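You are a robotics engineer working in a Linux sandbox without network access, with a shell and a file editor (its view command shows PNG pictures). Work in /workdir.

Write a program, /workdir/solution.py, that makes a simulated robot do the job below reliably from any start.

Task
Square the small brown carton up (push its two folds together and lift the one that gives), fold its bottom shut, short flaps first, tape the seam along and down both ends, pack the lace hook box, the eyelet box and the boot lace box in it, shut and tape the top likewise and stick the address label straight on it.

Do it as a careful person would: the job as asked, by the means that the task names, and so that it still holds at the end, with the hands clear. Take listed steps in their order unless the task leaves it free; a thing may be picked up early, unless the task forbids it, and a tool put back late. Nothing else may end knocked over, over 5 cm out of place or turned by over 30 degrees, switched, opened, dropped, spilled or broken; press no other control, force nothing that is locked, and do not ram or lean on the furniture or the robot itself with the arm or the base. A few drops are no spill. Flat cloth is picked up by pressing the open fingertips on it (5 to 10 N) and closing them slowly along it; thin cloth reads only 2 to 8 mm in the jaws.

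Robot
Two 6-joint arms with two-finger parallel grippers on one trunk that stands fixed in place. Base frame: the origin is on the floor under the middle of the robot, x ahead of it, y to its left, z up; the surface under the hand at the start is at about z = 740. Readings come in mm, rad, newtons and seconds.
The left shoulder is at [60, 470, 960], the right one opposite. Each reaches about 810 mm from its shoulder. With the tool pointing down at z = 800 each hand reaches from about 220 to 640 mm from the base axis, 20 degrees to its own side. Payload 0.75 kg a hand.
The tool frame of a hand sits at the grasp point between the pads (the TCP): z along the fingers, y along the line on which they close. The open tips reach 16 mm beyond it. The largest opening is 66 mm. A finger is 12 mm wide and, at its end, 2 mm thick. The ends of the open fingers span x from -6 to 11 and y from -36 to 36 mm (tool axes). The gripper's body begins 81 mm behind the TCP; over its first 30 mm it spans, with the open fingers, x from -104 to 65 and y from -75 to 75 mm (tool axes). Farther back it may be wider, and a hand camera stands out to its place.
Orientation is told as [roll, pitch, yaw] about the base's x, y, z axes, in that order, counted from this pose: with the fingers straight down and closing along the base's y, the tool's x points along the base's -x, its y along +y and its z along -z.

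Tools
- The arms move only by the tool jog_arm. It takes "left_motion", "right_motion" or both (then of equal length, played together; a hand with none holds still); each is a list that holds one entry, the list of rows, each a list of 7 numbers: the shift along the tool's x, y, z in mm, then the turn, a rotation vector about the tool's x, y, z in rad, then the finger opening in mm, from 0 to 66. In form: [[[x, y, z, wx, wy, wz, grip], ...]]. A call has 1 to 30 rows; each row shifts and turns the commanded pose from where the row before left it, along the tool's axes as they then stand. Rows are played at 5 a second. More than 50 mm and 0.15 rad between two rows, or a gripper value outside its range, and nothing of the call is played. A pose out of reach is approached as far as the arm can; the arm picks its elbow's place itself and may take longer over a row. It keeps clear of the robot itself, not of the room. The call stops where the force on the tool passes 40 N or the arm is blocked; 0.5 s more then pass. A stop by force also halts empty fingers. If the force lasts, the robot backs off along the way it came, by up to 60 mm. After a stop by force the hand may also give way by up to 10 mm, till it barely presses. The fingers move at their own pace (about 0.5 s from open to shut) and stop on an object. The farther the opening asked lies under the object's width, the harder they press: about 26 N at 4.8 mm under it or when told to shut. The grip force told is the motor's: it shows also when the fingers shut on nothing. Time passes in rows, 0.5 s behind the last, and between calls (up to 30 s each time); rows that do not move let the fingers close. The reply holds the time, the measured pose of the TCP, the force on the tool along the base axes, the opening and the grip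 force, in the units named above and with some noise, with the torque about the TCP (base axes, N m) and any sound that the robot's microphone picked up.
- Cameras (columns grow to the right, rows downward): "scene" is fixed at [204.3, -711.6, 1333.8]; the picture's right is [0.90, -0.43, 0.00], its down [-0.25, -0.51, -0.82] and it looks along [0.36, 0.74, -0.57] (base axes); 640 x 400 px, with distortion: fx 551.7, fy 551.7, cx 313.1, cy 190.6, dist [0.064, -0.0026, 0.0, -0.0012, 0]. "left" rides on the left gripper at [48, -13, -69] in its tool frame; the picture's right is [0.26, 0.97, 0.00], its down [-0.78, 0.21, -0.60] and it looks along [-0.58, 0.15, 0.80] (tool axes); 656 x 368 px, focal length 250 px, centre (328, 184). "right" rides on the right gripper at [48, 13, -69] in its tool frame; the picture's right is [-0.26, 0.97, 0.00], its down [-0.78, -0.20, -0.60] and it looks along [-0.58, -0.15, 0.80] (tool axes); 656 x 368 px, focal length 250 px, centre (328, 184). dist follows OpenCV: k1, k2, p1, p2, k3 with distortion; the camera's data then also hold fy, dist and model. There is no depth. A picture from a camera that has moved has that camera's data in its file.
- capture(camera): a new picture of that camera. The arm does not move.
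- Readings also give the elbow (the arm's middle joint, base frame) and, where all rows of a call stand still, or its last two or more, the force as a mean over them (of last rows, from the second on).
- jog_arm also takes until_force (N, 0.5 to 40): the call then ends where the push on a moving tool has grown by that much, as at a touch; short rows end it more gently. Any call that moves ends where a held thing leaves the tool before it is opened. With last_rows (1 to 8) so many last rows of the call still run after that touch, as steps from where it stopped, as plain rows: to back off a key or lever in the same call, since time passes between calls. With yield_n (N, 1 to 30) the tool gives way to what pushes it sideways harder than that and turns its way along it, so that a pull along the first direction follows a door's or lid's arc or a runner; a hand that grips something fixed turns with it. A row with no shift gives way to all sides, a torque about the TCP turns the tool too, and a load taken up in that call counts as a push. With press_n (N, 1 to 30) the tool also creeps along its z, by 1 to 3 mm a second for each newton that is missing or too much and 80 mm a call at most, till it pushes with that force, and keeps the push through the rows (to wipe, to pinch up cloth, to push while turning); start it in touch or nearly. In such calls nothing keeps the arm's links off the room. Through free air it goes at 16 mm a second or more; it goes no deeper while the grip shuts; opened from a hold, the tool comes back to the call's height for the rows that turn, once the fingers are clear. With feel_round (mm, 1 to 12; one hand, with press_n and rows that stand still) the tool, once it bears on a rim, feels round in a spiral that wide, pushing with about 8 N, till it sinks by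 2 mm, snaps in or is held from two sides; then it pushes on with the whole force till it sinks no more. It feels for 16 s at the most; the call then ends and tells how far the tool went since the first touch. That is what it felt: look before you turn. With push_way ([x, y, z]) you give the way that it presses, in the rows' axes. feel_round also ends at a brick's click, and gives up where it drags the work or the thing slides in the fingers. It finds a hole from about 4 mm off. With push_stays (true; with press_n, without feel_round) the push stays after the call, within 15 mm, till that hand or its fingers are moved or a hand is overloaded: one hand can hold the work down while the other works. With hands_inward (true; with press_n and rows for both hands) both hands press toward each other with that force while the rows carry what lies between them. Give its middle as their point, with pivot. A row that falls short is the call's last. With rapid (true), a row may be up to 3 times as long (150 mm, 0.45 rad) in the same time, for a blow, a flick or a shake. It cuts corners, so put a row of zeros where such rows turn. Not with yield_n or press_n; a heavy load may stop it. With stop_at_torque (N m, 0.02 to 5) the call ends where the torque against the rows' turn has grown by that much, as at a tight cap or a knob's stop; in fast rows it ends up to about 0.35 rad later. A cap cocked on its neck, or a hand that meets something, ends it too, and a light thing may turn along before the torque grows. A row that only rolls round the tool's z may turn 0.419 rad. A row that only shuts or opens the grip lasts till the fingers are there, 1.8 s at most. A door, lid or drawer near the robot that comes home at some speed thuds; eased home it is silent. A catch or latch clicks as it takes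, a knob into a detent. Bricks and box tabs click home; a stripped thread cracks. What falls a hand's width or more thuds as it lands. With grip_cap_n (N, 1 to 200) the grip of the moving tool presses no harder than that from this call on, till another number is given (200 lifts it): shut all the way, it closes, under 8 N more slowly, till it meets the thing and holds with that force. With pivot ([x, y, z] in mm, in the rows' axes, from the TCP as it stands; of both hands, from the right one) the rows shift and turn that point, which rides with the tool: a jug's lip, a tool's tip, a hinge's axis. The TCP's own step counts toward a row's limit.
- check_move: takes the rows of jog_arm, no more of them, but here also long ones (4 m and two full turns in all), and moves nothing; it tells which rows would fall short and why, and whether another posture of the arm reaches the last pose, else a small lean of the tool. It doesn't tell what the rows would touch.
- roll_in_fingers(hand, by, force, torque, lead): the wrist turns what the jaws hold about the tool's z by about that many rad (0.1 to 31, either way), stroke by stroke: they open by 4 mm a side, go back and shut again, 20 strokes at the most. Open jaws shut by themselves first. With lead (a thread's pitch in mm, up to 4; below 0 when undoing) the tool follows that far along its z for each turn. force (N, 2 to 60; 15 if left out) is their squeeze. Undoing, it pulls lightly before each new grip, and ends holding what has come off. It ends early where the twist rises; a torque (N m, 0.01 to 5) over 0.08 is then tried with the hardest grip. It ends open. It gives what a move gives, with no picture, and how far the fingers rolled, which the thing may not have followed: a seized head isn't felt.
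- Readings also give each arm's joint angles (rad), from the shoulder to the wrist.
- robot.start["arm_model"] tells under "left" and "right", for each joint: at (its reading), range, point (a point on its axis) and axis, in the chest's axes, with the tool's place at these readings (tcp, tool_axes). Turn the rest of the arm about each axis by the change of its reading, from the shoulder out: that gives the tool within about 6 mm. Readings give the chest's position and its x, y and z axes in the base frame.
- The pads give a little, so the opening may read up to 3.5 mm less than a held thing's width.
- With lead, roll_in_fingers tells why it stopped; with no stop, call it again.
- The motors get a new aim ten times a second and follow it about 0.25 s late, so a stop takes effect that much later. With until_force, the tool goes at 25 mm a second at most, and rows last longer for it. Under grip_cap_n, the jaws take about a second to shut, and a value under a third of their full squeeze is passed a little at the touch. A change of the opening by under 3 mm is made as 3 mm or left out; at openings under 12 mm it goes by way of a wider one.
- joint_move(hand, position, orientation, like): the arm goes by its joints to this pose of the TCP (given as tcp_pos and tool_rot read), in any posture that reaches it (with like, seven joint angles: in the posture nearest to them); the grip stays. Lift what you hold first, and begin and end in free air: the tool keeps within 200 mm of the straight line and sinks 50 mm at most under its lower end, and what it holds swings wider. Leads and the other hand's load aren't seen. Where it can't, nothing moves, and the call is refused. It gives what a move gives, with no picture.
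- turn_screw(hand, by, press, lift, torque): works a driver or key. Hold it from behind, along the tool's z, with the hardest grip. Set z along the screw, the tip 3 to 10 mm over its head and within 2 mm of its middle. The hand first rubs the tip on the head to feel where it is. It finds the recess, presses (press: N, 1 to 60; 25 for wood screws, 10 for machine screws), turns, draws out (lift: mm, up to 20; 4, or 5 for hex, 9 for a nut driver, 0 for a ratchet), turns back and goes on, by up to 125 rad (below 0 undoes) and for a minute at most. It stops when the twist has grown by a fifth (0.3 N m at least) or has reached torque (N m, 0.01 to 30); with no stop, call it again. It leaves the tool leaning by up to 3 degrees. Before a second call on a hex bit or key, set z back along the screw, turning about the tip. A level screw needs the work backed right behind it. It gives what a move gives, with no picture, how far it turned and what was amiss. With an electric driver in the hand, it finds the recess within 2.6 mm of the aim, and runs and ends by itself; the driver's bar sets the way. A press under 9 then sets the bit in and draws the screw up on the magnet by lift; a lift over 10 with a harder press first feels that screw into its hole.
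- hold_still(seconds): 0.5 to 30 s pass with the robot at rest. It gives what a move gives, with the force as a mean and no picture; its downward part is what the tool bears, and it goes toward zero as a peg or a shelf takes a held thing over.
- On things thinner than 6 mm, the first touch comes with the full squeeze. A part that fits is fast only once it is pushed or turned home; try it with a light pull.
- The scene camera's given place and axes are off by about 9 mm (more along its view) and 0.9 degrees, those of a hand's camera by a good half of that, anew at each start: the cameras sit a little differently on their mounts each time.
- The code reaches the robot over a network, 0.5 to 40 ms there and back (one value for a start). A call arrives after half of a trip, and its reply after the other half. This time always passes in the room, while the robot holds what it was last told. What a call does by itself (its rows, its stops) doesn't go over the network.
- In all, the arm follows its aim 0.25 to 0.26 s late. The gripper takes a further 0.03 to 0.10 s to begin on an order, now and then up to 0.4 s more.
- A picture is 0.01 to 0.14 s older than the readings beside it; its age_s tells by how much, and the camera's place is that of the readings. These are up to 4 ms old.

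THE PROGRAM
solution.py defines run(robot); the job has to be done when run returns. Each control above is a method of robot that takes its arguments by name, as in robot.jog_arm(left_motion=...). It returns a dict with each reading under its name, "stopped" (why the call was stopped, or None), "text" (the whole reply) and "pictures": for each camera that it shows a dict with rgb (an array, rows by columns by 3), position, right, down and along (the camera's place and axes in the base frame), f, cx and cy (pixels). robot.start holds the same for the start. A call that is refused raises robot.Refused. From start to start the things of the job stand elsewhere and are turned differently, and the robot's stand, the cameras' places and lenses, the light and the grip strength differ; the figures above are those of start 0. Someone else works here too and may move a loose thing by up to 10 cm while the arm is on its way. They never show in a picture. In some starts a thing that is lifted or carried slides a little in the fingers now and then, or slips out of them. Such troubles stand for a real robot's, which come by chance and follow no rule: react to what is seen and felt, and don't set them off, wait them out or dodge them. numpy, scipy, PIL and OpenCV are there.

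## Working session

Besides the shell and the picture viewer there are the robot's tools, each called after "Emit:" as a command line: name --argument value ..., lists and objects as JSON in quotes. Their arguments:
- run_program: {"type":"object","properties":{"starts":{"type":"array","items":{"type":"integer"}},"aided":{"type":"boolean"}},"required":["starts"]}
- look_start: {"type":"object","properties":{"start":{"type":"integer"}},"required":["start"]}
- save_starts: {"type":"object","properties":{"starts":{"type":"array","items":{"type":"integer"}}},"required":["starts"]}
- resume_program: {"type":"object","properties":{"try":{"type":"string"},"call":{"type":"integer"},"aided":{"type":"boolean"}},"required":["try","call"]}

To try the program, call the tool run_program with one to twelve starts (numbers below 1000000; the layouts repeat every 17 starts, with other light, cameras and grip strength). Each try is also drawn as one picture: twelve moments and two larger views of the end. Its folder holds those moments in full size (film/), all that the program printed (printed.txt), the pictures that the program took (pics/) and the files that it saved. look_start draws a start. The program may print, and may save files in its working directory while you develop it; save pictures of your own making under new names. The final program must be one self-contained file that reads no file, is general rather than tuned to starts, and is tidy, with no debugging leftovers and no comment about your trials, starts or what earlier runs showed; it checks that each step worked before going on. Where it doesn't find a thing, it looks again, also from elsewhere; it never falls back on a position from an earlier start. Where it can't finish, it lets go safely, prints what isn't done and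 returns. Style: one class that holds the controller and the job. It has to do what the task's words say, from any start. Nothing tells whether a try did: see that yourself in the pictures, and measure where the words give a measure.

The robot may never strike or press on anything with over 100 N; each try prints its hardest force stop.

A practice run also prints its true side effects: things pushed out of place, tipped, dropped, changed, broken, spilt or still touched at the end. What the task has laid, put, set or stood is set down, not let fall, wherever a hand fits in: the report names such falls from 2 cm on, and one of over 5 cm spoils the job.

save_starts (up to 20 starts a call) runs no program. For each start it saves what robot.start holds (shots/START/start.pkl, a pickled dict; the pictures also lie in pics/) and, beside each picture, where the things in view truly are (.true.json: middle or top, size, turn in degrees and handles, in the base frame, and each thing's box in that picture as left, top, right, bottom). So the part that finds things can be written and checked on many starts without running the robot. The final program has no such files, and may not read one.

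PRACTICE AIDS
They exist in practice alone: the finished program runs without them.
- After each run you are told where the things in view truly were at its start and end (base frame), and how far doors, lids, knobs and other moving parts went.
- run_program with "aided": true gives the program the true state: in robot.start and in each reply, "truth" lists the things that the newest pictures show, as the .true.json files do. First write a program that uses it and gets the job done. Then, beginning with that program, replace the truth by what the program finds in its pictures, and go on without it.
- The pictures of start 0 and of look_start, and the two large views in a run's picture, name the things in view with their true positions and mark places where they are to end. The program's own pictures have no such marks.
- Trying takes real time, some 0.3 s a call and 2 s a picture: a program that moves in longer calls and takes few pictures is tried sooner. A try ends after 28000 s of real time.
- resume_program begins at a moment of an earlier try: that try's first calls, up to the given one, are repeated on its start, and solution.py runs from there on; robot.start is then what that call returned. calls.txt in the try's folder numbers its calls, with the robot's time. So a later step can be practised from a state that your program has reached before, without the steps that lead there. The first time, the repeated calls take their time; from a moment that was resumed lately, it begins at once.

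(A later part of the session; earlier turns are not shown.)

```bash
cd /workdir; cat src/30_vision.py src/40_survey.py
```

```text
    # -------------------------------------------------------------------------------------------------- pictures

    def snap(self, camera):
        """A new picture, freed of distortion and of the camera's colour cast."""
        picture = self.robot.capture(camera=camera)['pictures'][camera]
        rgb = picture['rgb']
        place = picture['position'], np.c_[picture['right'], picture['down'], picture['along']]
        view = Record(camera=camera, f=picture['f'], centre=np.array([picture['cx'], picture['cy']]), scores={},
                      weight=1.0 if camera in SIDE else 0.35)
        if 'dist' in picture:
            matrix = np.array([[view.f, 0, picture['cx']], [0, picture['fy'], picture['cy']], [0, 0, 1]])
            rgb = cv2.undistort(rgb, matrix, np.array(picture['dist']), None, matrix * [1, view.f / picture['fy'], 1])
        if camera in SIDE:
            p, axes = self.read_pose(camera)
            point, turned = self.nominal.setdefault(camera, (axes.T @ (place[0] - p), axes.T @ place[1]))
            view.q = self.read_joints(camera, tip_at(place[0], place[1] @ turned.T, point))
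        self.nominal.setdefault(camera, place)
        smooth = cv2.GaussianBlur(rgb.astype(np.float32), (0, 0), 0.8) + 4
        view.chroma, view.bright = np.log(smooth[..., [0, 2]] / smooth[..., [1]]), smooth.max(2)
        mat = (view.chroma[..., 0] < -0.1) & (view.chroma[..., 1] < 0.05) & (view.bright > 60) & (view.bright < 250)
        known = self.mat_colour.setdefault(camera, [])
        view.white = 1.2 * np.median(view.bright[mat]) if mat.mean() > 0.03 else 190
        if mat.mean() > 0.03:
            known.append(np.median(view.chroma[mat], 0))
        view.chroma -= np.median(known, 0) if known else (-0.25, -0.2)
        return view

    def lens(self, view):
        """Where the camera truly was, and its axes."""
        mount, (p, axes) = self.mount[view.camera], self.nominal[view.camera]
        p, axes = p + mount[:3], turn(mount[3:]) @ axes
        if view.camera == 'scene':
            return p, axes
        tcp, tool = forward(view.camera, view.q + self.arm[view.camera].offset)
        return tcp + tool @ p, tool @ axes

    @staticmethod
    def project(view, lens, points):
        local = (points - lens[0]) @ lens[1]
        return view.centre + view.f * local[..., :2] / np.maximum(local[..., 2:], 1)

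    @staticmethod
    def evidence(view, colours):
        """For each pixel: 1 where it has one of the colours, -1 where it has not, 0 where the dark robot may be."""
        if colours not in view.scores:
            away = {name: np.min([np.hypot(view.chroma[..., 0] - a, view.chroma[..., 1] - b) for a, b in shades], 0)
                    for name, shades in COLOURS.items()}
            light, score = view.bright / view.white, -1

            def nearness(names):
                own, rest = ([away[name] for name in away if (name in names) == wanted] for wanted in (True, False))
                return np.clip((np.min(rest, 0) - np.min(own, 0)) / 0.25, -1, 1)

            grey = nearness({'white'})
            if set(colours) - {'white'}:
                score = nearness(set(colours) - {'white'}) * np.clip((view.bright - 32) / 22, 0, 1)
                score *= np.where(grey > 0, np.clip(10 * light - 4.5, 0, 1), 1)
            if 'white' in colours:
                score = np.maximum(score, np.minimum(grey, np.clip((light - 0.92) / 0.2, -(len(colours) == 1), 1)))
            view.scores[colours] = score.astype(np.float32)
        return view.scores[colours]

    def outlines(self, view, lens, parts):
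        """The outline of each part in the picture, and each of its corners as a mix of the part's points."""
        found = []
        for part in parts:
            depth, mix = (part - lens[0]) @ lens[1][:, 2] - 12, np.eye(len(part))
            if depth.min() < 0:
                i, j = np.nonzero((depth[:, None] >= 0) & (depth < 0))
                t = (depth[i] / (depth[i] - depth[j]))[:, None]
                mix = np.vstack([mix[depth >= 0], mix[i] * (1 - t) + mix[j] * t])
            pixels = self.project(view, lens, mix @ part).astype(np.float32)
            hull = cv2.convexHull(pixels, returnPoints=False)[:, 0] if len(mix) else []
            found.append((pixels[hull], mix[hull]))
        return found

    @staticmethod
    def silhouette(view, outlines):
        mask = np.zeros(view.bright.shape, np.uint8)
        for pixels, _ in outlines:
            if len(pixels):
                cv2.fillConvexPoly(mask, np.round(pixels * 8).astype(np.int32), 1, shift=3)
        return mask

    def share(self, views, colours, parts):
        """Of the pixels in which the parts should show, the share that has the colours."""
        scores = np.concatenate([self.evidence(view, colours)[self.silhouette(
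            view, self.outlines(view, self.lens(view), parts)) > 0] for view in views])
        return (scores > 0.3).sum() / max(20, (np.abs(scores) > 0.3).sum())

    def edges(self, view, colours, parts, reach):
        """Pair points on the silhouette's rim with the picture's edges within this many pixels of them."""
        lens, points = self.lens(view), np.vstack(parts)
        outlines, first, mixes, normals = self.outlines(view, lens, parts), 0, [np.zeros((0, len(points)))], [[0, 0]]
        for part, (pixels, mix) in zip(parts, outlines):
            for i in range(len(pixels)):
                side = pixels[i] - pixels[i - 1]
                count = int(min(np.hypot(*side) / 5 + 0.6, 70))
                t = (np.arange(count)[:, None] + 0.5) / max(count, 1)
                mixes.append(np.zeros((count, len(points))))
                mixes[-1][:, first:first + len(part)] = mix[i - 1] * (1 - t) + mix[i] * t
                normals += [np.array([side[1], -side[0]]) / (np.hypot(*side) + 1e-9)] * count
            first += len(part)
        mix, normal = np.vstack(mixes), np.reshape(normals[1:], (-1, 2))
        pixel = self.project(view, lens, mix @ points)
        rim = map_coordinates(self.silhouette(view, outlines), (pixel + 1.8 * normal).T[::-1], order=0, cval=1) == 0
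        mix, normal, pixel = mix[rim], normal[rim], pixel[rim]
        offsets = np.arange(-reach - 3, reach + 3.1, 0.5)
        line = pixel[:, None] + normal[:, None] * offsets[:, None]
        profile = map_coordinates(self.evidence(view, colours), line.T[::-1], order=1).T
        window = np.lib.stride_tricks.sliding_window_view(profile, 13, axis=1)
        inner, outer = window[..., :5].mean(2), window[..., 8:].mean(2)
        fall = np.minimum(inner, -outer)
        best = (fall - 0.25 * np.abs(offsets[6:-6]) / reach - 0.3 * np.abs(window[..., 6])).argmax(1)
        each = np.arange(len(best))
        good = fall[each, best] > 0.4
        crossing = offsets[6 + best] + 0.25 * np.clip(window[each, best, 2:11].sum(1), -4, 4)
        middle = window[:, window.shape[1] // 2]
        in_sight = good | (np.minimum(np.abs(middle[:, 1]), np.abs(middle[:, 11])) > 0.5)
        return Record(view=view, mix=mix[good], normal=normal[good], in_sight=in_sight.sum(),
                      level=((pixel * normal).sum(1) + crossing)[good])

    def slips(self, edges, parts):
        """By how many pixels the rim of the parts lies off each edge."""
        pixels = self.project(edges.view, self.lens(edges.view), edges.mix @ np.vstack(parts))
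        return (pixels * edges.normal).sum(1) - edges.level

    def align(self, views, colours, shape, guess, spread, reaches):
        """Fit a shape's parameters to the edges; gives them, and the share of the rim in sight that lies on one."""
        free, at = np.flatnonzero(spread), np.array(guess, float)
        scale = np.array(spread, float)[free]

        def residuals(values):
            at[free] = values
            parts = shape(at)
            slips = [self.slips(edges, parts) * edges.view.weight / max(1, reach / 5) for edges in paired]
            soft = np.concatenate(slips)
            return np.r_[np.sign(soft) * np.sqrt(np.log1p(soft ** 2)), 2 * (values - np.take(guess, free)) / scale]

        for reach in reaches:
            paired = [self.edges(view, colours, shape(at), reach) for view in views]
            at[free] = least_squares(residuals, at[free].copy(), x_scale=scale, diff_step=None, max_nfev=12).x
        close = sum((np.abs(self.slips(edges, shape(at))) < 2).sum() * edges.view.weight for edges in paired)
        return at, close / max(25, sum(edges.in_sight * edges.view.weight for edges in paired))

    def climb(self, views, colours, shape, guess, spread):
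        """Shift a shape's parameters step by step till it covers as much of its colours as it can."""
        lenses = [self.lens(view) for view in views]

        def cover(at):
            parts = shape(at)
            return sum(view.weight * float(np.vdot(self.evidence(view, colours), self.silhouette(
                view, self.outlines(view, lens, parts)))) for view, lens in zip(views, lenses))

        at, best = np.array(guess, float), cover(guess)
        for size in (1, 0.5, 0.25, 0.12, 0.06):
            for _ in range(8):
                before = best
                for i, sign in product(np.flatnonzero(spread), (1, -1)):
                    trial = at + np.eye(len(at))[i] * sign * size * spread[i]
                    value = cover(trial)
                    if value > best + 15 * size:
                        at, best = trial, value
                if best == before:
                    break
        return at

    def plan_view(self, views, colours, z):
        """The evidence as it falls on a level plane over the table, in cells of 5 mm; also the cells' places."""
        cells = np.stack(np.meshgrid(np.arange(160, 720, 5.0), np.arange(-800, 520, 5.0), [z], indexing='ij'), 3)[:, :, 0]
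        seen = np.array([map_coordinates(self.evidence(view, colours), self.project(
            view, self.lens(view), cells).T[::-1], order=1).T for view in views])
        return seen.sum(0) / np.maximum(np.abs(seen).sum(0), 1), cells

    def scan(self, views, thing):
        """Search the table for the place and yaw at which a thing that shows all the marking colours fits best."""
        z = min(np.vstack(thing.shape(thing.at))[:, 2].max() - 3, TABLE + 80)
        seen, cells = self.plan_view(views, thing.colours, z)
        marked = [np.maximum(self.plan_view(views, (mark,), z)[0], 0) for mark in thing.marks]
        best = -np.inf, thing.at
        for yaw in thing.yaws:
            inside = np.zeros((121, 121), np.uint8)
            for part in thing.shape(np.r_[0, 0, yaw, thing.at[3:]]):
                cv2.fillConvexPoly(inside, cv2.convexHull(np.round(part[:, 1::-1] / 5 + 60).astype(np.int32)), 1)
            near = cv2.dilate(inside, np.ones((7, 7), np.uint8))
            match = cv2.filter2D(seen, -1, 1.5 * inside - 0.5 * near, borderType=cv2.BORDER_CONSTANT)
            for mark in marked:
                match *= np.minimum(1, cv2.filter2D(mark, -1, near / (0.15 * inside.sum())))
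            if match.max() > best[0]:
                best = match.max(), np.r_[cells.reshape(-1, 3)[match.argmax(), :2], yaw, thing.at[3:]]
        return best[1]

    def measure(self, views, thing, guess):
        """Fit a thing to the views, starting from a guess; gives the fit and its support."""
        rough = np.maximum(self.climb(views, thing.colours, thing.shape, guess, thing.spread), thing.least)
        at, support = self.align(views, thing.colours, thing.shape, rough, thing.spread, (7, 4, 3))
        return np.maximum(at, thing.least), support

    def vantage(self, hand, target, azimuth, dip, distance, roll=0):
        """The pose from which the hand's camera sees the target in this direction, clear of the fingers."""
        axes = pointing(azimuth, dip, roll) @ spin(1, np.radians(14))
        return tip_at(target - distance * pointing(azimuth, dip)[:, 2], axes, np.array([48, 13 * SIDE[hand], -69]))

    def peek(self, hand, target, azimuth, dip, distance):
        """A picture of the target from as near to this direction and distance as the arm gets."""
        changes = product((0, 15, -15, 35, -35, 60, -60, 90, -90), (0, 12, -12, 25, -25), (0, 40, -40, 90, 160),
                          (0, 30, -30, 70, -70))
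        ranked = sorted(changes, key=lambda change: np.abs(change) @ [1, 1.2, 0.35, 0.5])
        self.prepare(hand, ((None, [self.vantage(hand, target, azimuth + a, dip + b, distance + c, roll)])
                            for a, b, c, roll in ranked), enough=20)
        return self.snap(hand)

    # ---------------------------------------------------------------------------------------------------- survey

    def calibration_poses(self, hand, count):
        """Joint angles, as different from each other as can be, at which the hand's camera sees the flat carton."""
        carton, obstacles, usable = self.things['carton'].at, self.obstacles(), []
        for _ in range(2500):
            target = np.r_[carton[:2], TABLE] + yawed(carton[2]) @ self.random.uniform([-70, -80, 0], [210, 80, 0])
            pose = self.vantage(hand, target, *self.random.uniform([-180, 35, 200, -180], [180, 90, 430, 180]))
            q = inverse(hand, [pose], self.random.choice([1, -1]))
            if np.isfinite(q).all() and abs(q[0, 4]) > 0.3 and self.room(hand, q, obstacles)[0] > 25:
                usable.append(q[0])
        usable, chosen = np.array(usable), [self.arm[hand].goal]
        for _ in range(count):
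            nearest = np.linalg.norm((usable[:, None] - chosen) * [2, 2, 2, 1, 1.5, 1], axis=2).min(1)
            chosen.append(usable[nearest.argmax()])
        for i in range(1, count):
            chosen[i:] = sorted(chosen[i:], key=lambda q: len(joint_line(chosen[i - 1], q)))
        return chosen[1:]

    def calibrate(self, views):
        """Find the joints' offsets and the cameras' mounts from views of the flat carton; gives the fit's support."""
        carton = self.things['carton']

        def shape(values):
            self.mount = dict(zip(self.mount, values[3:21].reshape(3, 6).copy()))
            for hand, offset in zip(SIDE, np.radians(values[21:]).reshape(2, 6)):
                arm = self.arm[hand]
                arm.goal, arm.offset = arm.goal + offset - arm.offset, offset
            return carton.shape(np.r_[values[:3], carton.at[3]])

        spread = [40, 40, 8] + [15, 15, 15, 1.5, 1.5, 1.5] + [12, 12, 12, 1, 1, 1] * 2 + [2, 1, 1, 5, 5, 5] * 2
        values, support = self.align(views, carton.colours, shape, np.r_[carton.at[:3], np.zeros(30)], spread,
                                     (45, 30, 20, 12, 7, 4, 3))
        shape(values)
        carton.at[:3] = values[:3]
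        return support

    def overview(self, hand, spread=0):
        """Pictures of a hand's half of the table, taken from a little elsewhere if a spread is given."""
        side, views = SIDE[hand], []
        for x, y in product((320, 490), [170 if hand == 'left' else -500]):
            target = np.r_[[x, y] + self.random.normal(0, spread, 2), TABLE + 30]
            views.append(self.peek(hand, target, side * self.random.normal(12, spread), 70, 370))
        return views

    def add(self, name, shape, at, marks=(), more=(), spread=(12, 12, 8, 0), yaws=range(-90, 90, 10), bulk=None):
        """Enter a thing: its shape, the parameters of that and their spread, its colours, and what it fills."""
        self.things[name] = Record(shape=shape, at=np.array(at, float), spread=spread, marks=marks, colours=marks + more,
                                   yaws=yaws, bulk=bulk, least=-np.inf)
        return self.things[name]

    def recognise(self, name, views, guess):
        """Fit a thing to the views from this guess on, and take the fit if they bear it out."""
        thing = self.things[name]
        at, support = self.measure(views, thing, guess)
        if support > 0.45 and self.share(views, thing.colours, thing.shape(at)) > 0.6:
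            thing.at = at
        return thing.at is at

    def find(self, name, views, hand):
        """Search the table for a thing; if these views do not show it well, look again from elsewhere."""
        for attempt in range(4):
            if self.recognise(name, views, self.scan(views, self.things[name])):
                return
            views = self.overview(hand, 40) + (self.overview(other(hand), 40) if attempt else [])
        raise RuntimeError(f'the {name} was not found')

    def refresh(self, name, views, hand):
        """Measure a thing anew, or search for it if it has gone; gives how far it is from where it was thought."""
        thing = self.things[name]
        before = thing.at
        if not self.recognise(name, views, before):
            self.find(name, views, hand)
        return np.linalg.norm(thing.at[:2] - before[:2]) + 1.5 * abs(wrap(thing.at[2] - before[2], 180))

    def inspect(self, name, *hands, dip=50, distance=380):
        """Measure a thing with these hands' cameras and the scene camera; gives the views."""
        middle, views = np.vstack(self.things[name].shape(self.things[name].at)).mean(0), []
        for hand in hands:
            views.append(self.peek(hand, middle, bearing(middle - shoulder(hand)), dip, distance))
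            self.park(hand)
        views.append(self.snap('scene'))
        self.refresh(name, views, hands[0])
        return views

    def reach_for(self, hand, name, way, choices, opening, ignore=()):
        """Go to the start of the best way to a thing, and again as long as it is then seen elsewhere; gives the way."""
        for _ in range(4):
            choice = self.prepare(hand, ((choice, way(*choice)) for choice in choices), (name, *ignore), opening)
            goal = self.arm[hand].goal
            if self.refresh(name, [self.snap(hand)], hand) < 15 and self.arm[hand].goal is goal:
                return way(*choice)
        raise RuntimeError(f'the {name} does not stay in its place')

    def survey(self):
        """Calibrate on the flat carton, then find everything else."""
        self.add('unknown', resting([block((520, 1400, 85))]), (450, -100, 0, TABLE))
        for camera in self.mount:
            self.snap(camera)
        for hand in SIDE:
            self.park(hand)
        carton = self.add('carton', lying_carton, (400, 0, 0, 2), ('card',), ('amber',), yaws=range(-175, 0, 5))
        for _ in range(3):
            views = [self.snap('scene')]
            self.find('carton', views, 'right')
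            for hand in SIDE:
                for q in self.calibration_poses(hand, 11):
                    with suppress(RuntimeError):
                        self.travel(hand, q)
                        views.append(self.snap(hand))
                self.park(hand)
            views.append(self.snap('scene'))
            before, after = (self.measure([view], carton, carton.at)[0] for view in (views[0], views[-1]))
            if np.abs(before - after).max() < 4 and self.calibrate(views[:-1]) > 0.7:
                break
        else:
            raise RuntimeError('the cameras could not be calibrated')
        left, right = self.overview('left') + views[-1:], self.overview('right') + views[-1:]
        for name, (colour, size) in GOODS.items():
            self.add(name, resting([block(size)]), (400, 0, 0, TABLE + BOARD[2]), (colour, 'white'))
            self.find(name, left, 'left')
        board = self.add('board', resting([block(BOARD)]), (400, 0, 0, TABLE), ('card',))
        board.at = self.measure(left, board, np.r_[self.things['eyelet box'].at[:3], TABLE])[0]
        self.add('label', resting([block(LABEL)]), (400, 0, 0, TABLE + FEEDER[2]), ('white',),
                 bulk=resting([block(LABEL), block(FEEDER, 25) - Z * FEEDER[2]]))
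        self.find('label', left, 'left')
        self.add('tape gun', resting(GUN_BODY[:2]), (400, 0, 0, TABLE + 29), ('red', 'amber'), ('cloth',),
                 yaws=range(-180, 180, 10), bulk=resting(GUN_BODY))
        self.find('tape gun', right, 'right')
        del self.things['unknown']
```

```bash
cd /workdir; sed -n 18,75p src/20_motion.py | head -70; echo -------; sed -n 300,310p src/10_head.py; sed -n 1,18p src/20_motion.py
```

```text
        for hand in SIDE:
            self.resync(hand)

    # ------------------------------------------------------------------------------------------------ readings

    def call(self, control, **arguments):
        self.reply = getattr(self.robot, control)(**arguments)
        self.heard += ' '.join(line for line in self.reply['text'].split('\n') if 'heard' in line)
        return self.reply

    def read_pose(self, hand):
        axes = Rotation.from_euler('xyz', self.reply[hand + '_tool_rot']).as_matrix() @ DOWN
        return np.array(self.reply[hand + '_tcp_pos']), axes

    def read_joints(self, hand, pose=None):
        """The joint readings, sharpened by the tool's pose, which is told more finely."""
        q = np.delete(self.reply[hand + '_joint angles'], 2)
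        (p, axes), (read_p, read_axes) = forward(hand, q), pose or self.read_pose(hand)
        weight = 1 / np.repeat([0.15, 0.0005], 3)
        error = np.r_[read_p - p, rotvec(read_axes @ axes.T)] * weight
        system = np.vstack([jacobian(hand, q) * weight[:, None], np.eye(6) / 0.002])
        return q + np.linalg.lstsq(system, np.r_[error, np.zeros(6)], rcond=None)[0]

    def joints(self, hand):
        return self.read_joints(hand) + self.arm[hand].offset

    def pose(self, hand):
        """Where the tool truly is."""
        return forward(hand, self.joints(hand))

    def aim(self, hand):
        """Where the tool is meant to be."""
        return forward(hand, self.arm[hand].goal)

    def miss(self, hand):
        """The way from where the fingertips are meant to be to where they are."""
        (p, axes), (aim, aim_axes) = self.pose(hand), self.aim(hand)
        return p - aim + (axes - aim_axes) @ self.arm[hand].tip

    def width(self, hand):
        return self.reply[hand + '_width']

    # -------------------------------------------------------------------------------------------------- motion

    def resync(self, hand):
        """Go on from where the arm is, as the robot does after a stop."""
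        arm = self.arm[hand]
        arm.command, arm.goal, arm.adrift = self.read_pose(hand), self.joints(hand), True
        arm.sense, arm.bias, arm.push = np.zeros(6), np.zeros(6), np.zeros(3)

    def order(self, hand, q):
        """Take q as the arm's goal, and give the joint angles to command for it."""
        arm = self.arm[hand]
        arm.sense, arm.goal = np.clip(arm.sense + (q - arm.goal) / 0.004, -1, 1), q
        return q - arm.offset + arm.bias + give(hand, q, arm.sense, [(arm.tip, arm.push)] + arm.loads)

    def anchor(self, hand, q):
        """Go to q by an absolute move, after which the commanded pose is known exactly."""
-------
    return placed(tube(at[3], at[4:8], [90] * 4), np.r_[at[:2], TABLE + CARD + HIGH - 1], yawed(at[2]))


def resting(parts):
    """The shape of a rigid thing that stands level; at: x, y, yaw, z."""
    return lambda at: placed(parts, np.r_[at[:2], at[3]], yawed(at[2]))


GUN_GRASP = GUN_GRIP, pointing(0, 35 - GUN_DROOP)
GUN_BODY = [brick((-153.5, -27.5, -16), (-26, -10, 14)), drum(GUN_ROLL, 52.5, -24, 24),
            brick((-40, -63, -29), (153, 0, 27))]


class Slipped(RuntimeError):
    """What the fingers held has left them."""


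class CartonPacker:
    """The controller of both arms, the cameras, and the job."""

    def __init__(self, robot):
        self.robot, self.reply, self.heard = robot, robot.start, ''
        self.random = np.random.default_rng(0)
        self.things, self.mat_colour, self.nominal = {}, {}, {}
        self.gun_home, self.caught = None, False
        self.mount = {camera: np.zeros(6) for camera in ('scene', *SIDE)}
        self.arm = {hand: Record(offset=np.zeros(6), grip=66.0, tip=FINGERTIP, held=None, loads=[],
                                 spheres=np.zeros((0, 4))) for hand in SIDE}
        for hand in SIDE:
```

```bash
cd /workdir; cat src/50_square.py src/80_job.py src/90_run.py
```

```text
    # ----------------------------------------------------------------------------------- squaring and standing up

    def by_lying(self, along, up):
        """A point by the lying carton: from the middle of its lower wall toward its right fold, and over the table."""
        at = self.things['carton'].at
        return np.r_[at[:2], TABLE + up] + along * level(at[2])

    def lower_finger(self, along, up, axes, out):
        """The pose that has the end of the lower finger, this far off the tool's axis, at a point by the carton."""
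        return tip_at(self.by_lying(along, up), axes, FINGERTIP - Y * out * np.sign(axes[2, 1]))

    def stop_way(self, heading, dip, roll):
        """How the shut left fingers come to stand on the table, with their upper edge against the left fold."""
        axes = pointing(self.things['carton'].at[2] + heading, dip, roll)
        return [self.lower_finger(along, up, axes, 2.5) for along, up in ((-140, 95), (-114, 12), (-104, 0))]

    def hook(self, roll, angle, out=0, dx=0, dz=0):
        """The pose of the right fingertip at the right fold, or this far out from it, with the carton thus open."""
        along, up, _ = blend(X, Y, angle) * (2 * SHORT + 1 + out)
        axes = pointing(self.things['carton'].at[2] + 180, 65, roll)
        return self.lower_finger(LONG + along + dx, CARD + up + dz, axes, 20)

    def hook_way(self, roll):
        first = self.things['carton'].at[3]
        return [self.hook(roll, first, 15, 0, 85), self.hook(roll, first, 11)] + [
            self.hook(roll, angle) for angle in np.linspace(first, 133, 6)]

    def squaring_room(self, enough):
        """The least room that hands and carton would have in squaring it and standing it up, where it lies."""
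        at, ignore = self.things['carton'].at, ('carton', 'table', *SIDE)
        room = self.leeway(lying_carton(np.r_[at[:3], 133]), 'carton', fixtures=False)
        for hand, way, choices, opening in (('right', self.hook_way, ROLLS, 40), ('left', self.stop_way, STOPS, 0),
                                            ('right', self.raising_way, RAISINGS, 52)):
            if room >= enough:
                options = ((choice, way(*choice)) for choice in choices)
                room = min(room, self.choose(hand, options, ignore, opening, enough).room)
        return room

    def roomy_place(self):
        """The nearest place for the flat carton that leaves good room to work, or else as much as there is."""
        here = self.things['carton'].at
        places = [np.array([*place, here[3]], float)
                  for place in product(range(340, 480, 15), range(-240, -50, 15), range(-111, -68, 7))]
        places.sort(key=lambda at: np.linalg.norm((at - here) * [1, 1, 3, 0]))
        for enough, at in product((16, 10, 5, 0), places):
            with self.supposing('carton', at):
                if self.leeway(lying_carton(at), 'carton') > enough and self.squaring_room(enough) >= enough:
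                    return at
        raise RuntimeError('there is no room to square the carton')

    def slide_flat(self):
        """Press both right fingertips on the flat carton and slide it to where there is room to work on it."""
        carton, goal = self.things['carton'], self.roomy_place()

        def way(heading, dip):
            pose = tip_at(np.array([SHORT, 0, 3 * CARD]), pointing(heading, dip))
            start, end = (absolute((np.r_[at[:2], TABLE], yawed(at[2])), pose) for at in (carton.at, goal))
            return [shifted(start, 130 * Z), start, end, shifted(end, 40 * Z)]

        _, start, end, above = self.reach_for('right', 'carton', way, list(product((90, 135), (86, 80))), 66, ['table'])
        self.move(right=shifted(start, 12 * Z))
        self.move(4, 3, right=(*start, -14 * Z))
        self.move(8, right=(*end, 5 * unit(end[0] - start[0]) - 14 * Z))
        self.move(4, 3, right=end)
        carton.at = goal
        self.move(8, right=above)
        self.inspect('carton', 'right')

    def break_open(self, roll, height):
        """Push the flat carton's folds together and lift the right one, which gives only if met at its crease."""
        carton, along = self.things['carton'], level(self.things['carton'].at[2])
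        stop = self.aim('left')
        self.move(4, 2, right=(*self.hook(roll, 0, 10, 0, -CARD), -8 * Z))
        table = self.miss('right')[2]
        self.move(3, right=self.hook(roll, 0, 8, 0, table + height - CARD))
        self.settle('right', within=0.5)
        for angle, force in ((0, 6), (0, 22), (17, 22), (35, 10)):
            rise = 0 if angle else height - CARD
            self.move(5, 4, left=(*stop, force * along - 6 * Z),
                      right=(*self.hook(roll, angle, 0, 0, table + rise), -force * along))
            spare = (self.miss('right') - self.miss('left')) @ along
            if (angle, force) == (0, 6):
                carton.at[:2] += np.clip(spare + 1, -8, 8) * along[:2]
            elif spare < -10:
                self.move(5, right=self.hook(roll, angle, 0, 0, 25), left=shifted(stop, 15 * Z))
                return False
        if spare > 7:
            self.move(5, right=(*self.hook(roll, 2, 0, 0, table), -10 * along), left=(*stop, 10 * along))
            self.move(5, right=self.hook(roll, 2, 10, 0, table), left=shifted(stop, -5 * along))
        return spare <= 7

    def square_up(self):
        """Open the flat carton, and lean it over the other way till its creases let it stand square."""
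        carton, heights = self.things['carton'], [9.5, 10.5, 8.5, 9.5, 11.5, 7.5, 9.5]
        carton.spread, carton.least = (12, 12, 5, 20), (-np.inf, -np.inf, -np.inf, 2)
        while carton.at[3] < 84:
            if not heights:
                raise RuntimeError('the carton does not open square')
            for enough in (8, 6, 3, 0):
                if carton.at[3] < 8 and self.squaring_room(enough) < enough:
                    self.slide_flat()
            self.reach_for('left', 'carton', self.stop_way, STOPS, 0, ['table'])
            roll, = self.prepare('right', ((choice, self.hook_way(*choice)) for choice in ROLLS), ('carton', 'table'), 40)
            if self.refresh('carton', [self.snap('right'), self.snap('left')], 'right') < 15:
                self.open_carton(roll, heights.pop(0))
            self.inspect('carton', 'right')

    def open_carton(self, roll, height):
        carton = self.things['carton']
        axes, angle = self.aim('left')[1], carton.at[3]
        self.move(left=self.lower_finger(-114, 12, axes, 2.5), right=self.hook(roll, angle, 11, 0, 8))
        self.settle(*SIDE)
        self.move(4, left=(*self.lower_finger(-112, 0, axes, 2.5), -5 * Z))
        self.move(4, left=self.lower_finger(-104, self.miss('left')[2] - 1, axes, 2.5))
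        if angle > 8 or self.break_open(roll, height):
            self.move(5, left=self.aim('left'), right=self.hook(roll, angle if angle > 8 else 35, 0, -8))
            self.play(right=[self.hook(roll, a, 0, -7) for a in np.linspace(max(angle, 35), 82, 13)])
            if np.linalg.norm(self.miss('right')) > 18:
                self.play(right=[self.hook(roll, a, 0, -3) for a in range(77, 30, -5)])
                raise RuntimeError('the opening carton is caught on something')
            self.move(3, right=self.hook(roll, 82, 0, -6, -6))
            carton.at[3] = 90
            self.nudge('left', 15 * unit(Z - axes[:, 2]))
            self.withdraw('left', 190)
            self.play(right=[self.hook(roll, a, 0, -9, -6) for a in np.linspace(82, 130, 13)])
            self.wait(30)
            self.play(right=[self.hook(roll, a, 0, -9, np.interp(a, (70, 100, 130), (12, 0, -6)))
                             for a in range(125, 69, -5)])
            self.nudge('right', 40 * Z)
        else:
            self.withdraw('left')
        self.withdraw('right', 70)
        self.park('left')

    @staticmethod
    def pinch(crease, yaw, pitch, heading=0, aside=0, back=38):
        """The pose of the fingers on a long flap; it rises by this pitch from its crease, toward the carton's right."""
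        axes = yawed(yaw - 90) @ spin(1, np.radians(pitch))
        return tip_at(crease + axes @ [-back, aside, 0], axes @ pointing(heading, 0, -90), 3 * X)

    @staticmethod
    def right_crease(spot, rim):
        return np.r_[spot[:2], rim] + (SHORT + CARD / 2) * level(spot[2] - 90)

    def free_spot(self, spot, shape, ways=lambda at: []):
        """The place near this one where the standing carton has room, and each (hand, opening, poses) of the ways."""
        best, found = -np.inf, None
        for shift in SHIFTS:
            at, cost = np.r_[np.add(spot[:2], shift), spot[2], 90, np.zeros(4)], np.hypot(*shift) / 12
            if 10 - cost > best:
                room = min(10, self.leeway(shape(at), 'carton') - 5)
                for hand, opening, poses in ways(at) if room - cost > best else []:
                    if room - cost > best:
                        room = min(room, self.choose(hand, [(None, poses)], ('carton', *SIDE), opening).room)
                if room > -3 and room - cost > best:
                    best, found = room - cost, at
        if found is None:
            raise RuntimeError('there is no free place for the carton')
        return found

    def raising_way(self, heading, dip, early, spot=FOLDING_SPOT):
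        """How the right hand takes the lying carton by its upper bottom flap and stands it on its top flaps."""
        yaw = self.things['carton'].at[2] + 180
        crease = self.by_lying(0, 2 * SHORT + 1.5 * CARD) + HIGH * level(yaw + 90)
        end = self.right_crease(spot, TABLE + FLAP + 2 * HIGH)
        rise = 40 * level(yaw - 90) * (1 - early) + early * (end - crease) * [1, 1, 0] + 90 * Z
        swing = [self.pinch(crease + rise * [t, t, np.sin(min(1, 1.6 * t) * np.pi / 2)], yaw, dip + (90 - dip) * t, heading)
                 for t in np.linspace(0, 1, 12)]
        before = shifted(swing[0], 62 * level(yaw + 90) - 3 * Z)
        rest = self.pinch(end, spot[2], 90, heading)
        return [shifted(before, 30 * Z), before, *swing, shifted(rest, 50 * Z), rest]

    def carry_by_flap(self, way):
        """Shut the fingers on a flap at the way's first pose, carry the carton along it and let go."""
        self.move(12, right=way[0])
        self.settle('right')
        if not 1 < self.fingers('right', 0) < 7:
            raise RuntimeError('the fingers missed the flap')
        self.play(right=[pose for a, b in zip(way, way[1:-1]) for pose in between(a, b, 15, 4.5)])
        self.set_down('right', way[-1], 28)
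        self.fingers('right', 36)

    def stand_up(self):
        """Stand the squared carton on its top flaps."""
        carton, spot = self.things['carton'], self.free_spot(FOLDING_SPOT, upturned_carton)
        way = self.reach_for('right', 'carton', self.raising_way, [(*choice, spot) for choice in RAISINGS], 52)
        self.move(right=way[1])
        self.carry_by_flap(way[2:])
        spot[3] = carton.at[3]
        self.stands(upturned_carton, spot, TABLE + FLAP + 2 * HIGH)
        self.nudge('right', -80 * self.aim('right')[1][:, 2])
        self.inspect('carton', 'right', 'left')

    def stands(self, shape, at, rim):
        """Note that the carton now stands with open flaps, whose long creases are at this height."""
        self.add('carton', shape, at, ('card',), ('amber',), (12, 12, 6, 5, 15, 15, 15, 15), range(-30, 150, 10)).rim = rim

    def working_ways(self, at):
        """The tightest ways that the hands take at the carton if it stands here: in taping it and turning it over."""
        with self.supposing('carton', at):
            ways = [('right', 22, self.far_way(FAR_PITCHES[-1]) + self.near_way(NEAR_PITCHES[1])),
                    ('left', 50, [self.holding(-58, -2, 0, -35)[:2], self.holding(0, 55, 0, 0)[:2]])]
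            if self.things['carton'].shape is upturned_carton:
                ways += self.turning_ways(np.r_[at[:2], TURNED_YAW])
            return ways

    def shift_carton(self, spot):
        """Lift the empty carton by a long flap and stand it on the free place nearest to the spot."""
        carton = self.things['carton']
        spot = self.free_spot(spot, carton.shape, self.working_ways)

        def way(heading):
            pitch = 90 - carton.at[4]
            start = self.pinch(self.right_crease(carton.at, carton.rim), carton.at[2], pitch, heading)
            end = self.pinch(self.right_crease(spot, carton.rim), spot[2], pitch, heading)
            return [shifted(start, -85 * start[1][:, 2]), start, shifted(start, 28 * Z), shifted(end, 28 * Z), end]

        self.carry_by_flap(self.reach_for('right', 'carton', way, [(0,), (15,), (-15,)], 36)[1:])
        carton.at[:3] = spot[:3]
        self.nudge('right', -80 * self.aim('right')[1][:, 2])
        self.inspect('carton', 'right', 'left')

    # -------------------------------------------------------------------------------------------------- the job

    def steps(self):
        return [('finding the things', self.survey),
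                ('squaring the carton up', self.square_up),
                ('standing the carton on its top flaps', self.stand_up),
                ('folding the short bottom flaps', self.start_short_flaps),
                ('creasing the short bottom flaps', self.crease_short_flaps),
                ('placing the carton for taping', partial(self.shift_carton, BOTTOM_SPOT)),
                ('shutting and taping the bottom', self.shut_and_tape),
                ('turning the carton over', self.turn_over),
                ('placing the carton for packing', partial(self.shift_carton, TOP_SPOT)),
                *((f'packing the {name}', partial(self.pack, name)) for name in GOODS),
                ('folding the short top flaps', self.crease_short_flaps),
                ('shutting and taping the top', self.shut_and_tape),
                ('sticking the label on', self.stick_label)]

    def let_go(self, hand):
        """Put back what the hand holds, or else open it where it is, and take it out of the way."""
        arm = self.arm[hand]
        if arm.held and self.width(hand) < 12:
            self.put_down(hand)
        if not arm.held and self.width(hand) > 1:
            self.fingers(hand, min(66, self.width(hand) + 12))
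        with suppress(RuntimeError):
            self.withdraw(hand)
        if arm.held:
            name, thing = arm.held
            self.return_gun() if name == 'tape gun' else self.lay_down(hand, thing.at)
        self.park(hand)

    def recover(self):
        """After a step has failed: free both hands, and see how the carton now stands."""
        for hand in ('right', 'left') * 2:
            with suppress(RuntimeError, self.robot.Refused):
                self.let_go(hand)
        if 'carton' in self.things:
            with suppress(RuntimeError, self.robot.Refused):
                self.inspect('carton', 'right', 'left')

    def attempt(self, title, step):
        for _ in range(4):
            try:
                step()
                return True
            except (RuntimeError, self.robot.Refused) as trouble:
                print(f'Trouble in {title}: {trouble}.')
                self.recover()
        return False

    def work(self):
        steps = self.steps()
        while steps and self.attempt(*steps[0]):
            steps.pop(0)
        print('Not done: ' + '; '.join(title for title, _ in steps) + '.' if steps else 'The carton is packed and labelled.')


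def run(robot):
    CartonPacker(robot).work()
```

```bash
cd /workdir; cat src/60_shut.py
```

```text
    # ---------------------------------------------------------------------------------------------------- flaps

    def by_carton(self, along, across, up=0):
        """A point by the standing carton: from the middle of its upper creases toward its far end, left and up."""
        carton = self.things['carton']
        x, y, yaw, corner = carton.at[:4]
        return np.r_[x, y, carton.rim + up] + along * level(yaw) + across * level(yaw + corner)

    def on_flap(self, flap, angle, radius, axes, aside=0, gap=0):
        """The pose with the fingertips on the outside of a flap (right, far, left, near) that is folded this far."""
        inward = level(self.things['carton'].at[2] + 90 + 90 * flap)
        crease = self.by_carton(*((0, -SHORT), (LONG, 0), (0, SHORT), (-LONG, 0))[flap], -CARD * (flap % 2))
        face = blend(-inward, Z, angle)
        gap += CARD + 5 * abs(axes[:, 0] @ face)
        return tip_at(crease + aside * np.cross(inward, Z) + radius * blend(Z, inward, angle) + gap * face, axes)

    def pushing(self, flap, angle, dips, roll, aside=0, gap=0):
        """The pose of a hand that folds a flap from behind; it dips more steeply as the flap goes down."""
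        axes = pointing(self.things['carton'].at[2] + 90 + 90 * flap, np.interp(angle, (0, 90), dips), roll)
        return self.on_flap(flap, angle, np.interp(angle, (0, 90), (52, 47)), axes, aside, gap)

    def face_flaps(self, pushers, opening):
        """Bring each hand behind its flap; gives for each its pose as a function of the flap's angle."""
        poses = {}
        for hand, (flap, dips, rolls, aside) in pushers.items():
            first = min(self.things['carton'].at[4 + flap], 0)

            def way(roll):
                behind = self.pushing(flap, first, dips, roll, aside, 30)
                return [shifted(behind, 40 * Z), behind] + [self.pushing(flap, a, dips, roll, aside) for a in (0, 50, 100)]

            roll = self.prepare(hand, ((roll, way(roll)) for roll in rolls), ['carton'], opening)
            poses[hand] = partial(self.pushing, flap, dips=dips, roll=roll, aside=aside)
        self.move(**{hand: poses[hand](min(self.things['carton'].at[4 + pushers[hand][0]], 0), gap=12) for hand in poses})
        self.settle(*poses)
        return poses

    def fold_both(self, poses, left, right):
        """Fold two flaps at once, each from one angle to another."""
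        count = int(max(np.ptp(left), np.ptp(right)) / 5) + 2
        self.play(left=[poses['left'](a) for a in np.linspace(*left, count)],
                  right=[poses['right'](a) for a in np.linspace(*right, count)])

    def start_short_flaps(self):
        """Fold both short flaps in at once, since one hand alone would only push the empty carton away."""
        poses = self.face_flaps({'right': (3, (35, 42), (180, 0), 0), 'left': (1, (35, 42), (0, 180), 0)}, 40)
        self.fold_both(poses, (0, 95), (0, 95))
        self.wait(3)
        self.fold_both(poses, (95, 35), (95, 35))
        self.things['carton'].at[[5, 7]] = 50
        for hand in SIDE:
            self.withdraw(hand, 70)
            self.park(hand)
        self.inspect('carton', 'right', 'left')
        if min(self.things['carton'].at[[5, 7]]) < 20:
            raise RuntimeError('a short flap still stands')

    def crease_short_flap(self, flap):
        """Fold a short flap in and squeeze it toward its wall, so far that it springs back only to level."""
        carton = self.things['carton']

        def pose(side, opening, inside, up):
            point = self.by_carton((2 - flap) * (LONG - inside + opening / 2), 20 * side, up - CARD)
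            return tip_at(point, pointing(carton.at[2] + 90 * side, 83))

        ways = ((side, [pose(side, *station) for station in [(12, -34, 85), *CREASING]]) for side in (1, -1))
        side = self.prepare('right', ways, ['carton'], 12)
        self.move(right=pose(side, *CREASING[0]))
        self.settle('right')
        for station in CREASING[1:]:
            self.arm['right'].grip = float(station[0])
            self.move(5, right=pose(side, *station))
        self.fingers('right', 19)
        squeeze = self.wait(15)['right_grasp_force']
        self.fingers('right', 66)
        self.nudge('right', 40 * Z, 6)
        self.nudge('right', 90 * Z)
        if squeeze < 1.5:
            raise RuntimeError('the fingers missed the short flap')
        carton.at[4 + flap] = 90

    def crease_short_flaps(self):
        for flap, hands in ((1, ['right']), (3, SIDE)):
            self.crease_short_flap(flap)
            self.inspect('carton', *hands)

    def holding(self, along, across, up, heading, force=0):
        """The pose of the open left fingertips on the shut long flaps."""
        axes = pointing(self.things['carton'].at[2] - 90 + heading, 35)
        return (*tip_at(self.by_carton(along, across, up), axes, FINGERTIP + 5 * X), -force * Z)

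    def shut_long_flaps(self):
        """Fold the long flaps down, and leave the left hand on them with a fingertip on each."""
        carton = self.things['carton']
        poses = self.face_flaps({'right': (0, (45, 55), (180, 0), 10), 'left': (2, (38, 36), (0,), 35)}, 50)
        self.fold_both(poses, (0, 35), (0, 35))
        if max(np.linalg.norm(self.miss(hand)) for hand in SIDE) > 19:
            self.fold_both(poses, (35, -10), (35, -10))
            self.caught = True
            raise RuntimeError('a long flap catches on a short one')
        for left, right in (((35, 20), (35, 70)), ((20, 15), (70, 100)), ((15, 98), (100, 100))):
            self.fold_both(poses, left, right)
        self.move(8, left=self.holding(-55, 14, 0, -30))
        self.move(5, left=self.holding(-58, -2, 0, -35))
        self.move(5, 4, left=self.holding(-58, -2, 0, -35, 20))
        carton.at[4:8] = 90
        self.withdraw('right', 100)
        views = [self.peek('right', self.by_carton(0, 0, -40), carton.at[2] + 45, 45, 330), self.snap('scene')]
        if not self.recognise('carton', views, carton.at) or self.flaps_open():
            raise RuntimeError('the long flaps are not held shut')

    # --------------------------------------------------------------------------------------------------- taping

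    def place_of(self, name):
        at = self.things[name].at
        return np.r_[at[:2], at[3]], yawed(at[2])

    def take_up(self, hand, name, grip, weight=0):
        """Note that the hand now holds a thing; grip is the tool's pose in the thing's axes."""
        arm = self.arm[hand]
        arm.held, arm.grasp = (name, self.things.pop(name)), grip
        thing = arm.held[1]
        points = (dots((thing.bulk or thing.shape)(np.zeros(4))) - grip[0]) @ grip[1]
        points = points[np.linalg.norm(points, axis=1) > 30]
        arm.spheres = np.c_[points, np.full(len(points), 3)][::len(points) // 150 + 1]
        arm.loads = [((GUN_ROLL - grip[0]) @ grip[1], weight * Z)]

    def put_down(self, hand):
        """Note that the hand holds its thing no longer; gives the thing."""
        arm = self.arm[hand]
        (name, thing), arm.held = arm.held, None
        arm.spheres, arm.loads, arm.tip = np.zeros((0, 4)), [], FINGERTIP
        self.things[name] = thing
        return thing

    def gun_way(self, dip):
        """How the right hand takes the lying gun: so that the handle's end comes to bear under the gripper's body."""
        place = self.place_of('tape gun')
        return [absolute(place, (GUN_GRIP + off, pointing(0, dip))) for off in ([-30, 0, 75], [-18, 0, 10], 0, 90 * Z)]

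    def fetch_gun(self):
        arm = self.arm['right']
        _, near, grasp, above = self.reach_for('right', 'tape gun', self.gun_way, [(35,)], 54)
        self.move(right=near)
        self.settle('right')
        self.move(10, right=grasp)
        self.settle('right')
        if not 16 < self.fingers('right', 0) < 28:
            raise RuntimeError("the fingers missed the gun's handle")
        if self.gun_home is None:
            self.gun_home = self.things['tape gun'].at
        self.take_up('right', 'tape gun', GUN_GRASP, GUN_WEIGHT)
        arm.tip = (GUN_ROLLER - GUN_GRIP) @ arm.grasp[1]
        self.move(12, right=above)

    def rolling(self, along, up, pitch, load=0, press=0):
        """The pose that has the gun's roller at this place on the seam's line, with the gun's nose down by pitch.

        Load 1 is a firm push toward the far end; the hand turns against the twist that this gives the gun.
        """
        yaw = self.things['carton'].at[2]
        gun, hand = yawed(yaw) @ spin(1, np.radians([pitch, pitch - GUN_TWIST * load])) @ np.c_[X, Z, -Y]
        grip = self.by_carton(along, 0, CARD + up) + gun @ (GUN_GRIP - GUN_ROLLER)
        return grip, hand @ GUN_GRASP[1], GUN_PUSH * load * level(yaw) - press * Z

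    def far_way(self, pitch):
        """The gun's way from behind the carton up its far wall and onto the top."""
        stations = (WALL + 30, 10, 72), (WALL + 12, -45, pitch), (WALL, -8, pitch, -1), (WALL + 3, 19, 74)
        return [self.rolling(*station)[:2] for station in stations]

    def near_way(self, pitch):
        """The gun's way along the top, down the near wall and away."""
        stations = ((84, 12, 68), (-88, 12, pitch + 3), (-WALL - 5, 16, pitch), (-WALL - 5, -20, pitch),
                    (-WALL, -52, pitch, 1), (-WALL - 12, -45, 48), (-WALL - 12, 45, 48))
        return [self.rolling(*station)[:2] for station in stations]

    def roll(self, *stations, step=6):
        for station in stations:
            self.move(step, 3, right=self.rolling(*station))

    def roll_on_wall(self, end, heights, pitch):
        """Roll over the far (1) or near (-1) wall, pressing ever harder till the tape is heard to pay out."""
        load = 0.45
        for up in heights:
            rips = self.heard.count('rip')
            self.roll((end * WALL, up, pitch, -end * load), step=5)
            while self.heard.count('rip') == rips:
                load += 0.15
                if load > 1.55:
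                    raise RuntimeError('the tape did not stick')
                self.roll((end * WALL, up, pitch, -end * load))
            if up == heights[0]:
                load = max(load + 0.15, 0.9)
                self.roll((end * WALL, up, pitch, -end * load))
        return load

    def start_tape(self):
        """Roll the tape up the far wall and onto the top."""
        ways = (((far, near), self.far_way(far) + self.near_way(near)) for near in NEAR_PITCHES for far in FAR_PITCHES)
        pitch, _ = self.prepare('right', ways, ['carton', 'left'])
        self.move(12, right=self.rolling(WALL + 12, -45, pitch))
        self.settle('right')
        self.heard = ''
        self.roll_on_wall(1, (-45, -9), pitch)
        self.roll((WALL + 3, -9, pitch), (WALL + 3, 20, 74), (82, 20, 68), (82, 12, 68, 0, 13), step=8)
        if self.miss('right')[2] < -13:
            raise RuntimeError('the roller did not get onto the top')

    def finish_tape(self):
        """With the left hand moved aside, roll the tape along the seam and down the near wall, and cut it there."""
        for station in ((-64, 0, 14, -35), (-68, 68, 19, -35), (-40, 70, 25, 0), (0, 55, 20, 0)):
            self.move(12, left=self.holding(*station))
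        self.move(6, left=self.holding(0, 55, 0, 0, 20))
        ways = ((pitch, self.near_way(pitch)) for pitch in NEAR_PITCHES)
        pitch = self.choose('right', ways, ['carton', 'left'], enough=6).choice
        self.roll((-20, 12, 55, 0, 13), (-88, 12, pitch + 3, 0, 13), step=8)
        self.roll((-92, 16, pitch + 1), (-WALL - 5, 14, pitch), (-WALL - 5, -20, pitch))
        load = self.roll_on_wall(-1, (-22, -52), pitch)
        whole, self.heard = 'snap' not in self.heard, ''
        for tipped in (47, 49, 51, 53, 60, 67):
            if 'snap' not in self.heard:
                self.roll((-WALL, -52, tipped, load), step=5)
        cut = 'snap' in self.heard
        self.roll((-WALL - 12, -45, 48), (-WALL - 12, 45, 48), step=12)
        self.move(6, left=self.holding(0, 55, 12, 0))
        self.withdraw('left')
        if not (whole and cut):
            raise RuntimeError('the tape was not cut' if whole else 'the tape tore on the way')

    def return_gun(self):
        """Lay the gun down where it was first taken from."""
        at = self.gun_home
        rest = absolute((np.r_[at[:2], at[3]], yawed(at[2])), GUN_GRASP)
        self.travel('right', self.choose('right', [(None, [shifted(rest, 90 * Z), rest])], ['table']).start)
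        self.set_down('right', rest, 24)
        self.put_down('right').at, self.gun_home = at, None
        self.fingers('right', 54)
        self.move(10, right=shifted(rest, yawed(at[2]) @ [-18, 0, 10]))
        self.move(right=shifted(rest, yawed(at[2]) @ [-30, 0, 85]))

    def taped(self):
        """Whether the flaps are shut and tape shows along the seam and down the ends, wherever a camera faces them."""
        views = self.inspect('carton', 'right', 'left', dip=35)
        yaw = self.things['carton'].at[2]
        stations = [(along, CARD, Z) for along in range(-90, 91, 45)]
        stations += [(end * (LONG + CARD), -down, end * level(yaw)) for end in (1, -1) for down in (10, 28)]
        for along, up, normal in stations:
            points, contrasts = np.array([self.by_carton(along, across, up) for across in (-8, 8, -52, -44, 44, 52)]), []
            for view in views:
                lens = self.lens(view)
                pixels = self.project(view, lens, points).T[::-1]
                if unit(lens[0] - points[0]) @ normal > 0.4 and map_coordinates(view.bright, pixels, order=1).min() > 35:
                    amber = map_coordinates(cv2.blur(view.chroma[..., 0] - view.chroma[..., 1], (3, 3)), pixels, order=1)
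                    contrasts.append(amber[:2].min() - np.median(amber[2:]))
            if max(contrasts, default=1) < 0.15:
                return False
        return not self.flaps_open()

    def flaps_open(self):
        return min(self.things['carton'].at[[4, 6]]) < 75

    def shut_and_tape(self):
        """Shut the flaps on top and tape them, as far as that is still to do."""
        if self.flaps_open() or not self.taped():
            self.inspect('tape gun', 'right', dip=70, distance=330)
            self.hold_shut()
            self.fetch_gun()
            self.start_tape()
            self.finish_tape()
            self.return_gun()
            self.park('left')
            if not self.taped():
                raise RuntimeError('the tape does not cover the seam and both ends')
        elif self.gun_home is not None:
            self.inspect('tape gun', 'right', dip=70, distance=330)
            self.fetch_gun()
            self.return_gun()

    def hold_shut(self):
        """Shut what flaps are open, and hold them down with the left hand."""
        if not self.flaps_open():
            self.prepare('left', [(None, [self.holding(-58, -2, up, -35) for up in (60, 0)])], ['carton'], 50)
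            self.move(8, left=self.holding(-58, -2, 5, -35))
            return self.move(5, 4, left=self.holding(-58, -2, 0, -35, 20))
        if self.caught:
            self.crease_short_flaps()
            self.caught = False
        self.shut_long_flaps()

    # ---------------------------------------------------------------------------------------------- turning over

    def clamping(self, hand, spot, part, lift, gap=0, force=0):
        """The pose of a hand on its long wall, when this part of the carton's half turn to the spot is done."""
        at = self.things['carton'].at
        yaw = at[2] + (spot[2] - at[2]) * part - 12 * np.sin(np.pi * part)
        inward = level(yaw + 90 * SIDE[hand])
        turned = turn(180 * part * level(yaw - 90))
        low = (brick((-LONG - CARD, 0, -FLAP - 36), (LONG + CARD, 0, 68.5)) @ (turned @ yawed(yaw)).T)[:, 2].min()
        middle = np.r_[at[:2] + (spot[:2] - at[:2]) * part, TABLE - low + lift]
        if hand == 'left':
            axes = pointing(yaw - 90, 10)
        else:
            axes = frame(blend(inward, -turned[:, 2], 10 - 20 * part), turned[:, 2])
        return (*tip_at(middle - inward * (SHORT + CARD + gap + 5 * abs(axes[:, 0] @ inward)), axes), force * inward)

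    def turning_ways(self, spot):
        ways = []
        for hand, opening in (('right', 56), ('left', 0)):
            beside = self.clamping(hand, spot, 0, 0, 25)
            turning = [self.clamping(hand, spot, part, 22) for part in np.linspace(0, 1, 9)]
            ways.append((hand, opening, [shifted(beside, 60 * Z), beside, *turning, self.clamping(hand, spot, 1, 0, 20)]))
        return ways

    def turn_over(self):
        """Clamp the carton between both hands and turn it end over end; the shut left fingers are its pivot."""
        spot = self.free_spot((*self.things['carton'].at[:2], TURNED_YAW), upright_carton, self.turning_ways)

        def both(*where):
            return {hand: self.clamping(hand, spot, *where) for hand in SIDE}

        for hand, opening, way in self.turning_ways(spot):
            self.prepare(hand, [(None, way)], ['carton'], opening)
        self.move(**both(0, 0, 25))
        self.settle(*SIDE)
        self.move(8, **both(0, 0, 1))
        self.move(8, 4, **both(0, 0, 0, 18))
        self.move(5, **both(0, 22, 0, 18))
        self.play(**{hand: [self.clamping(hand, spot, t, 22, 0, 18) for t in np.linspace(0, 1, 46)] for hand in SIDE})
        self.move(4, **both(1, -1, 0, 18))
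        self.move(4, 3, **both(1, -1))
        self.move(10, **both(1, 0, 20))
        self.stands(upright_carton, spot, TABLE + CARD + 2 * HIGH - 1)
        for hand in SIDE:
            self.nudge(hand, 130 * Z)
        self.inspect('carton', 'right', 'left')
```

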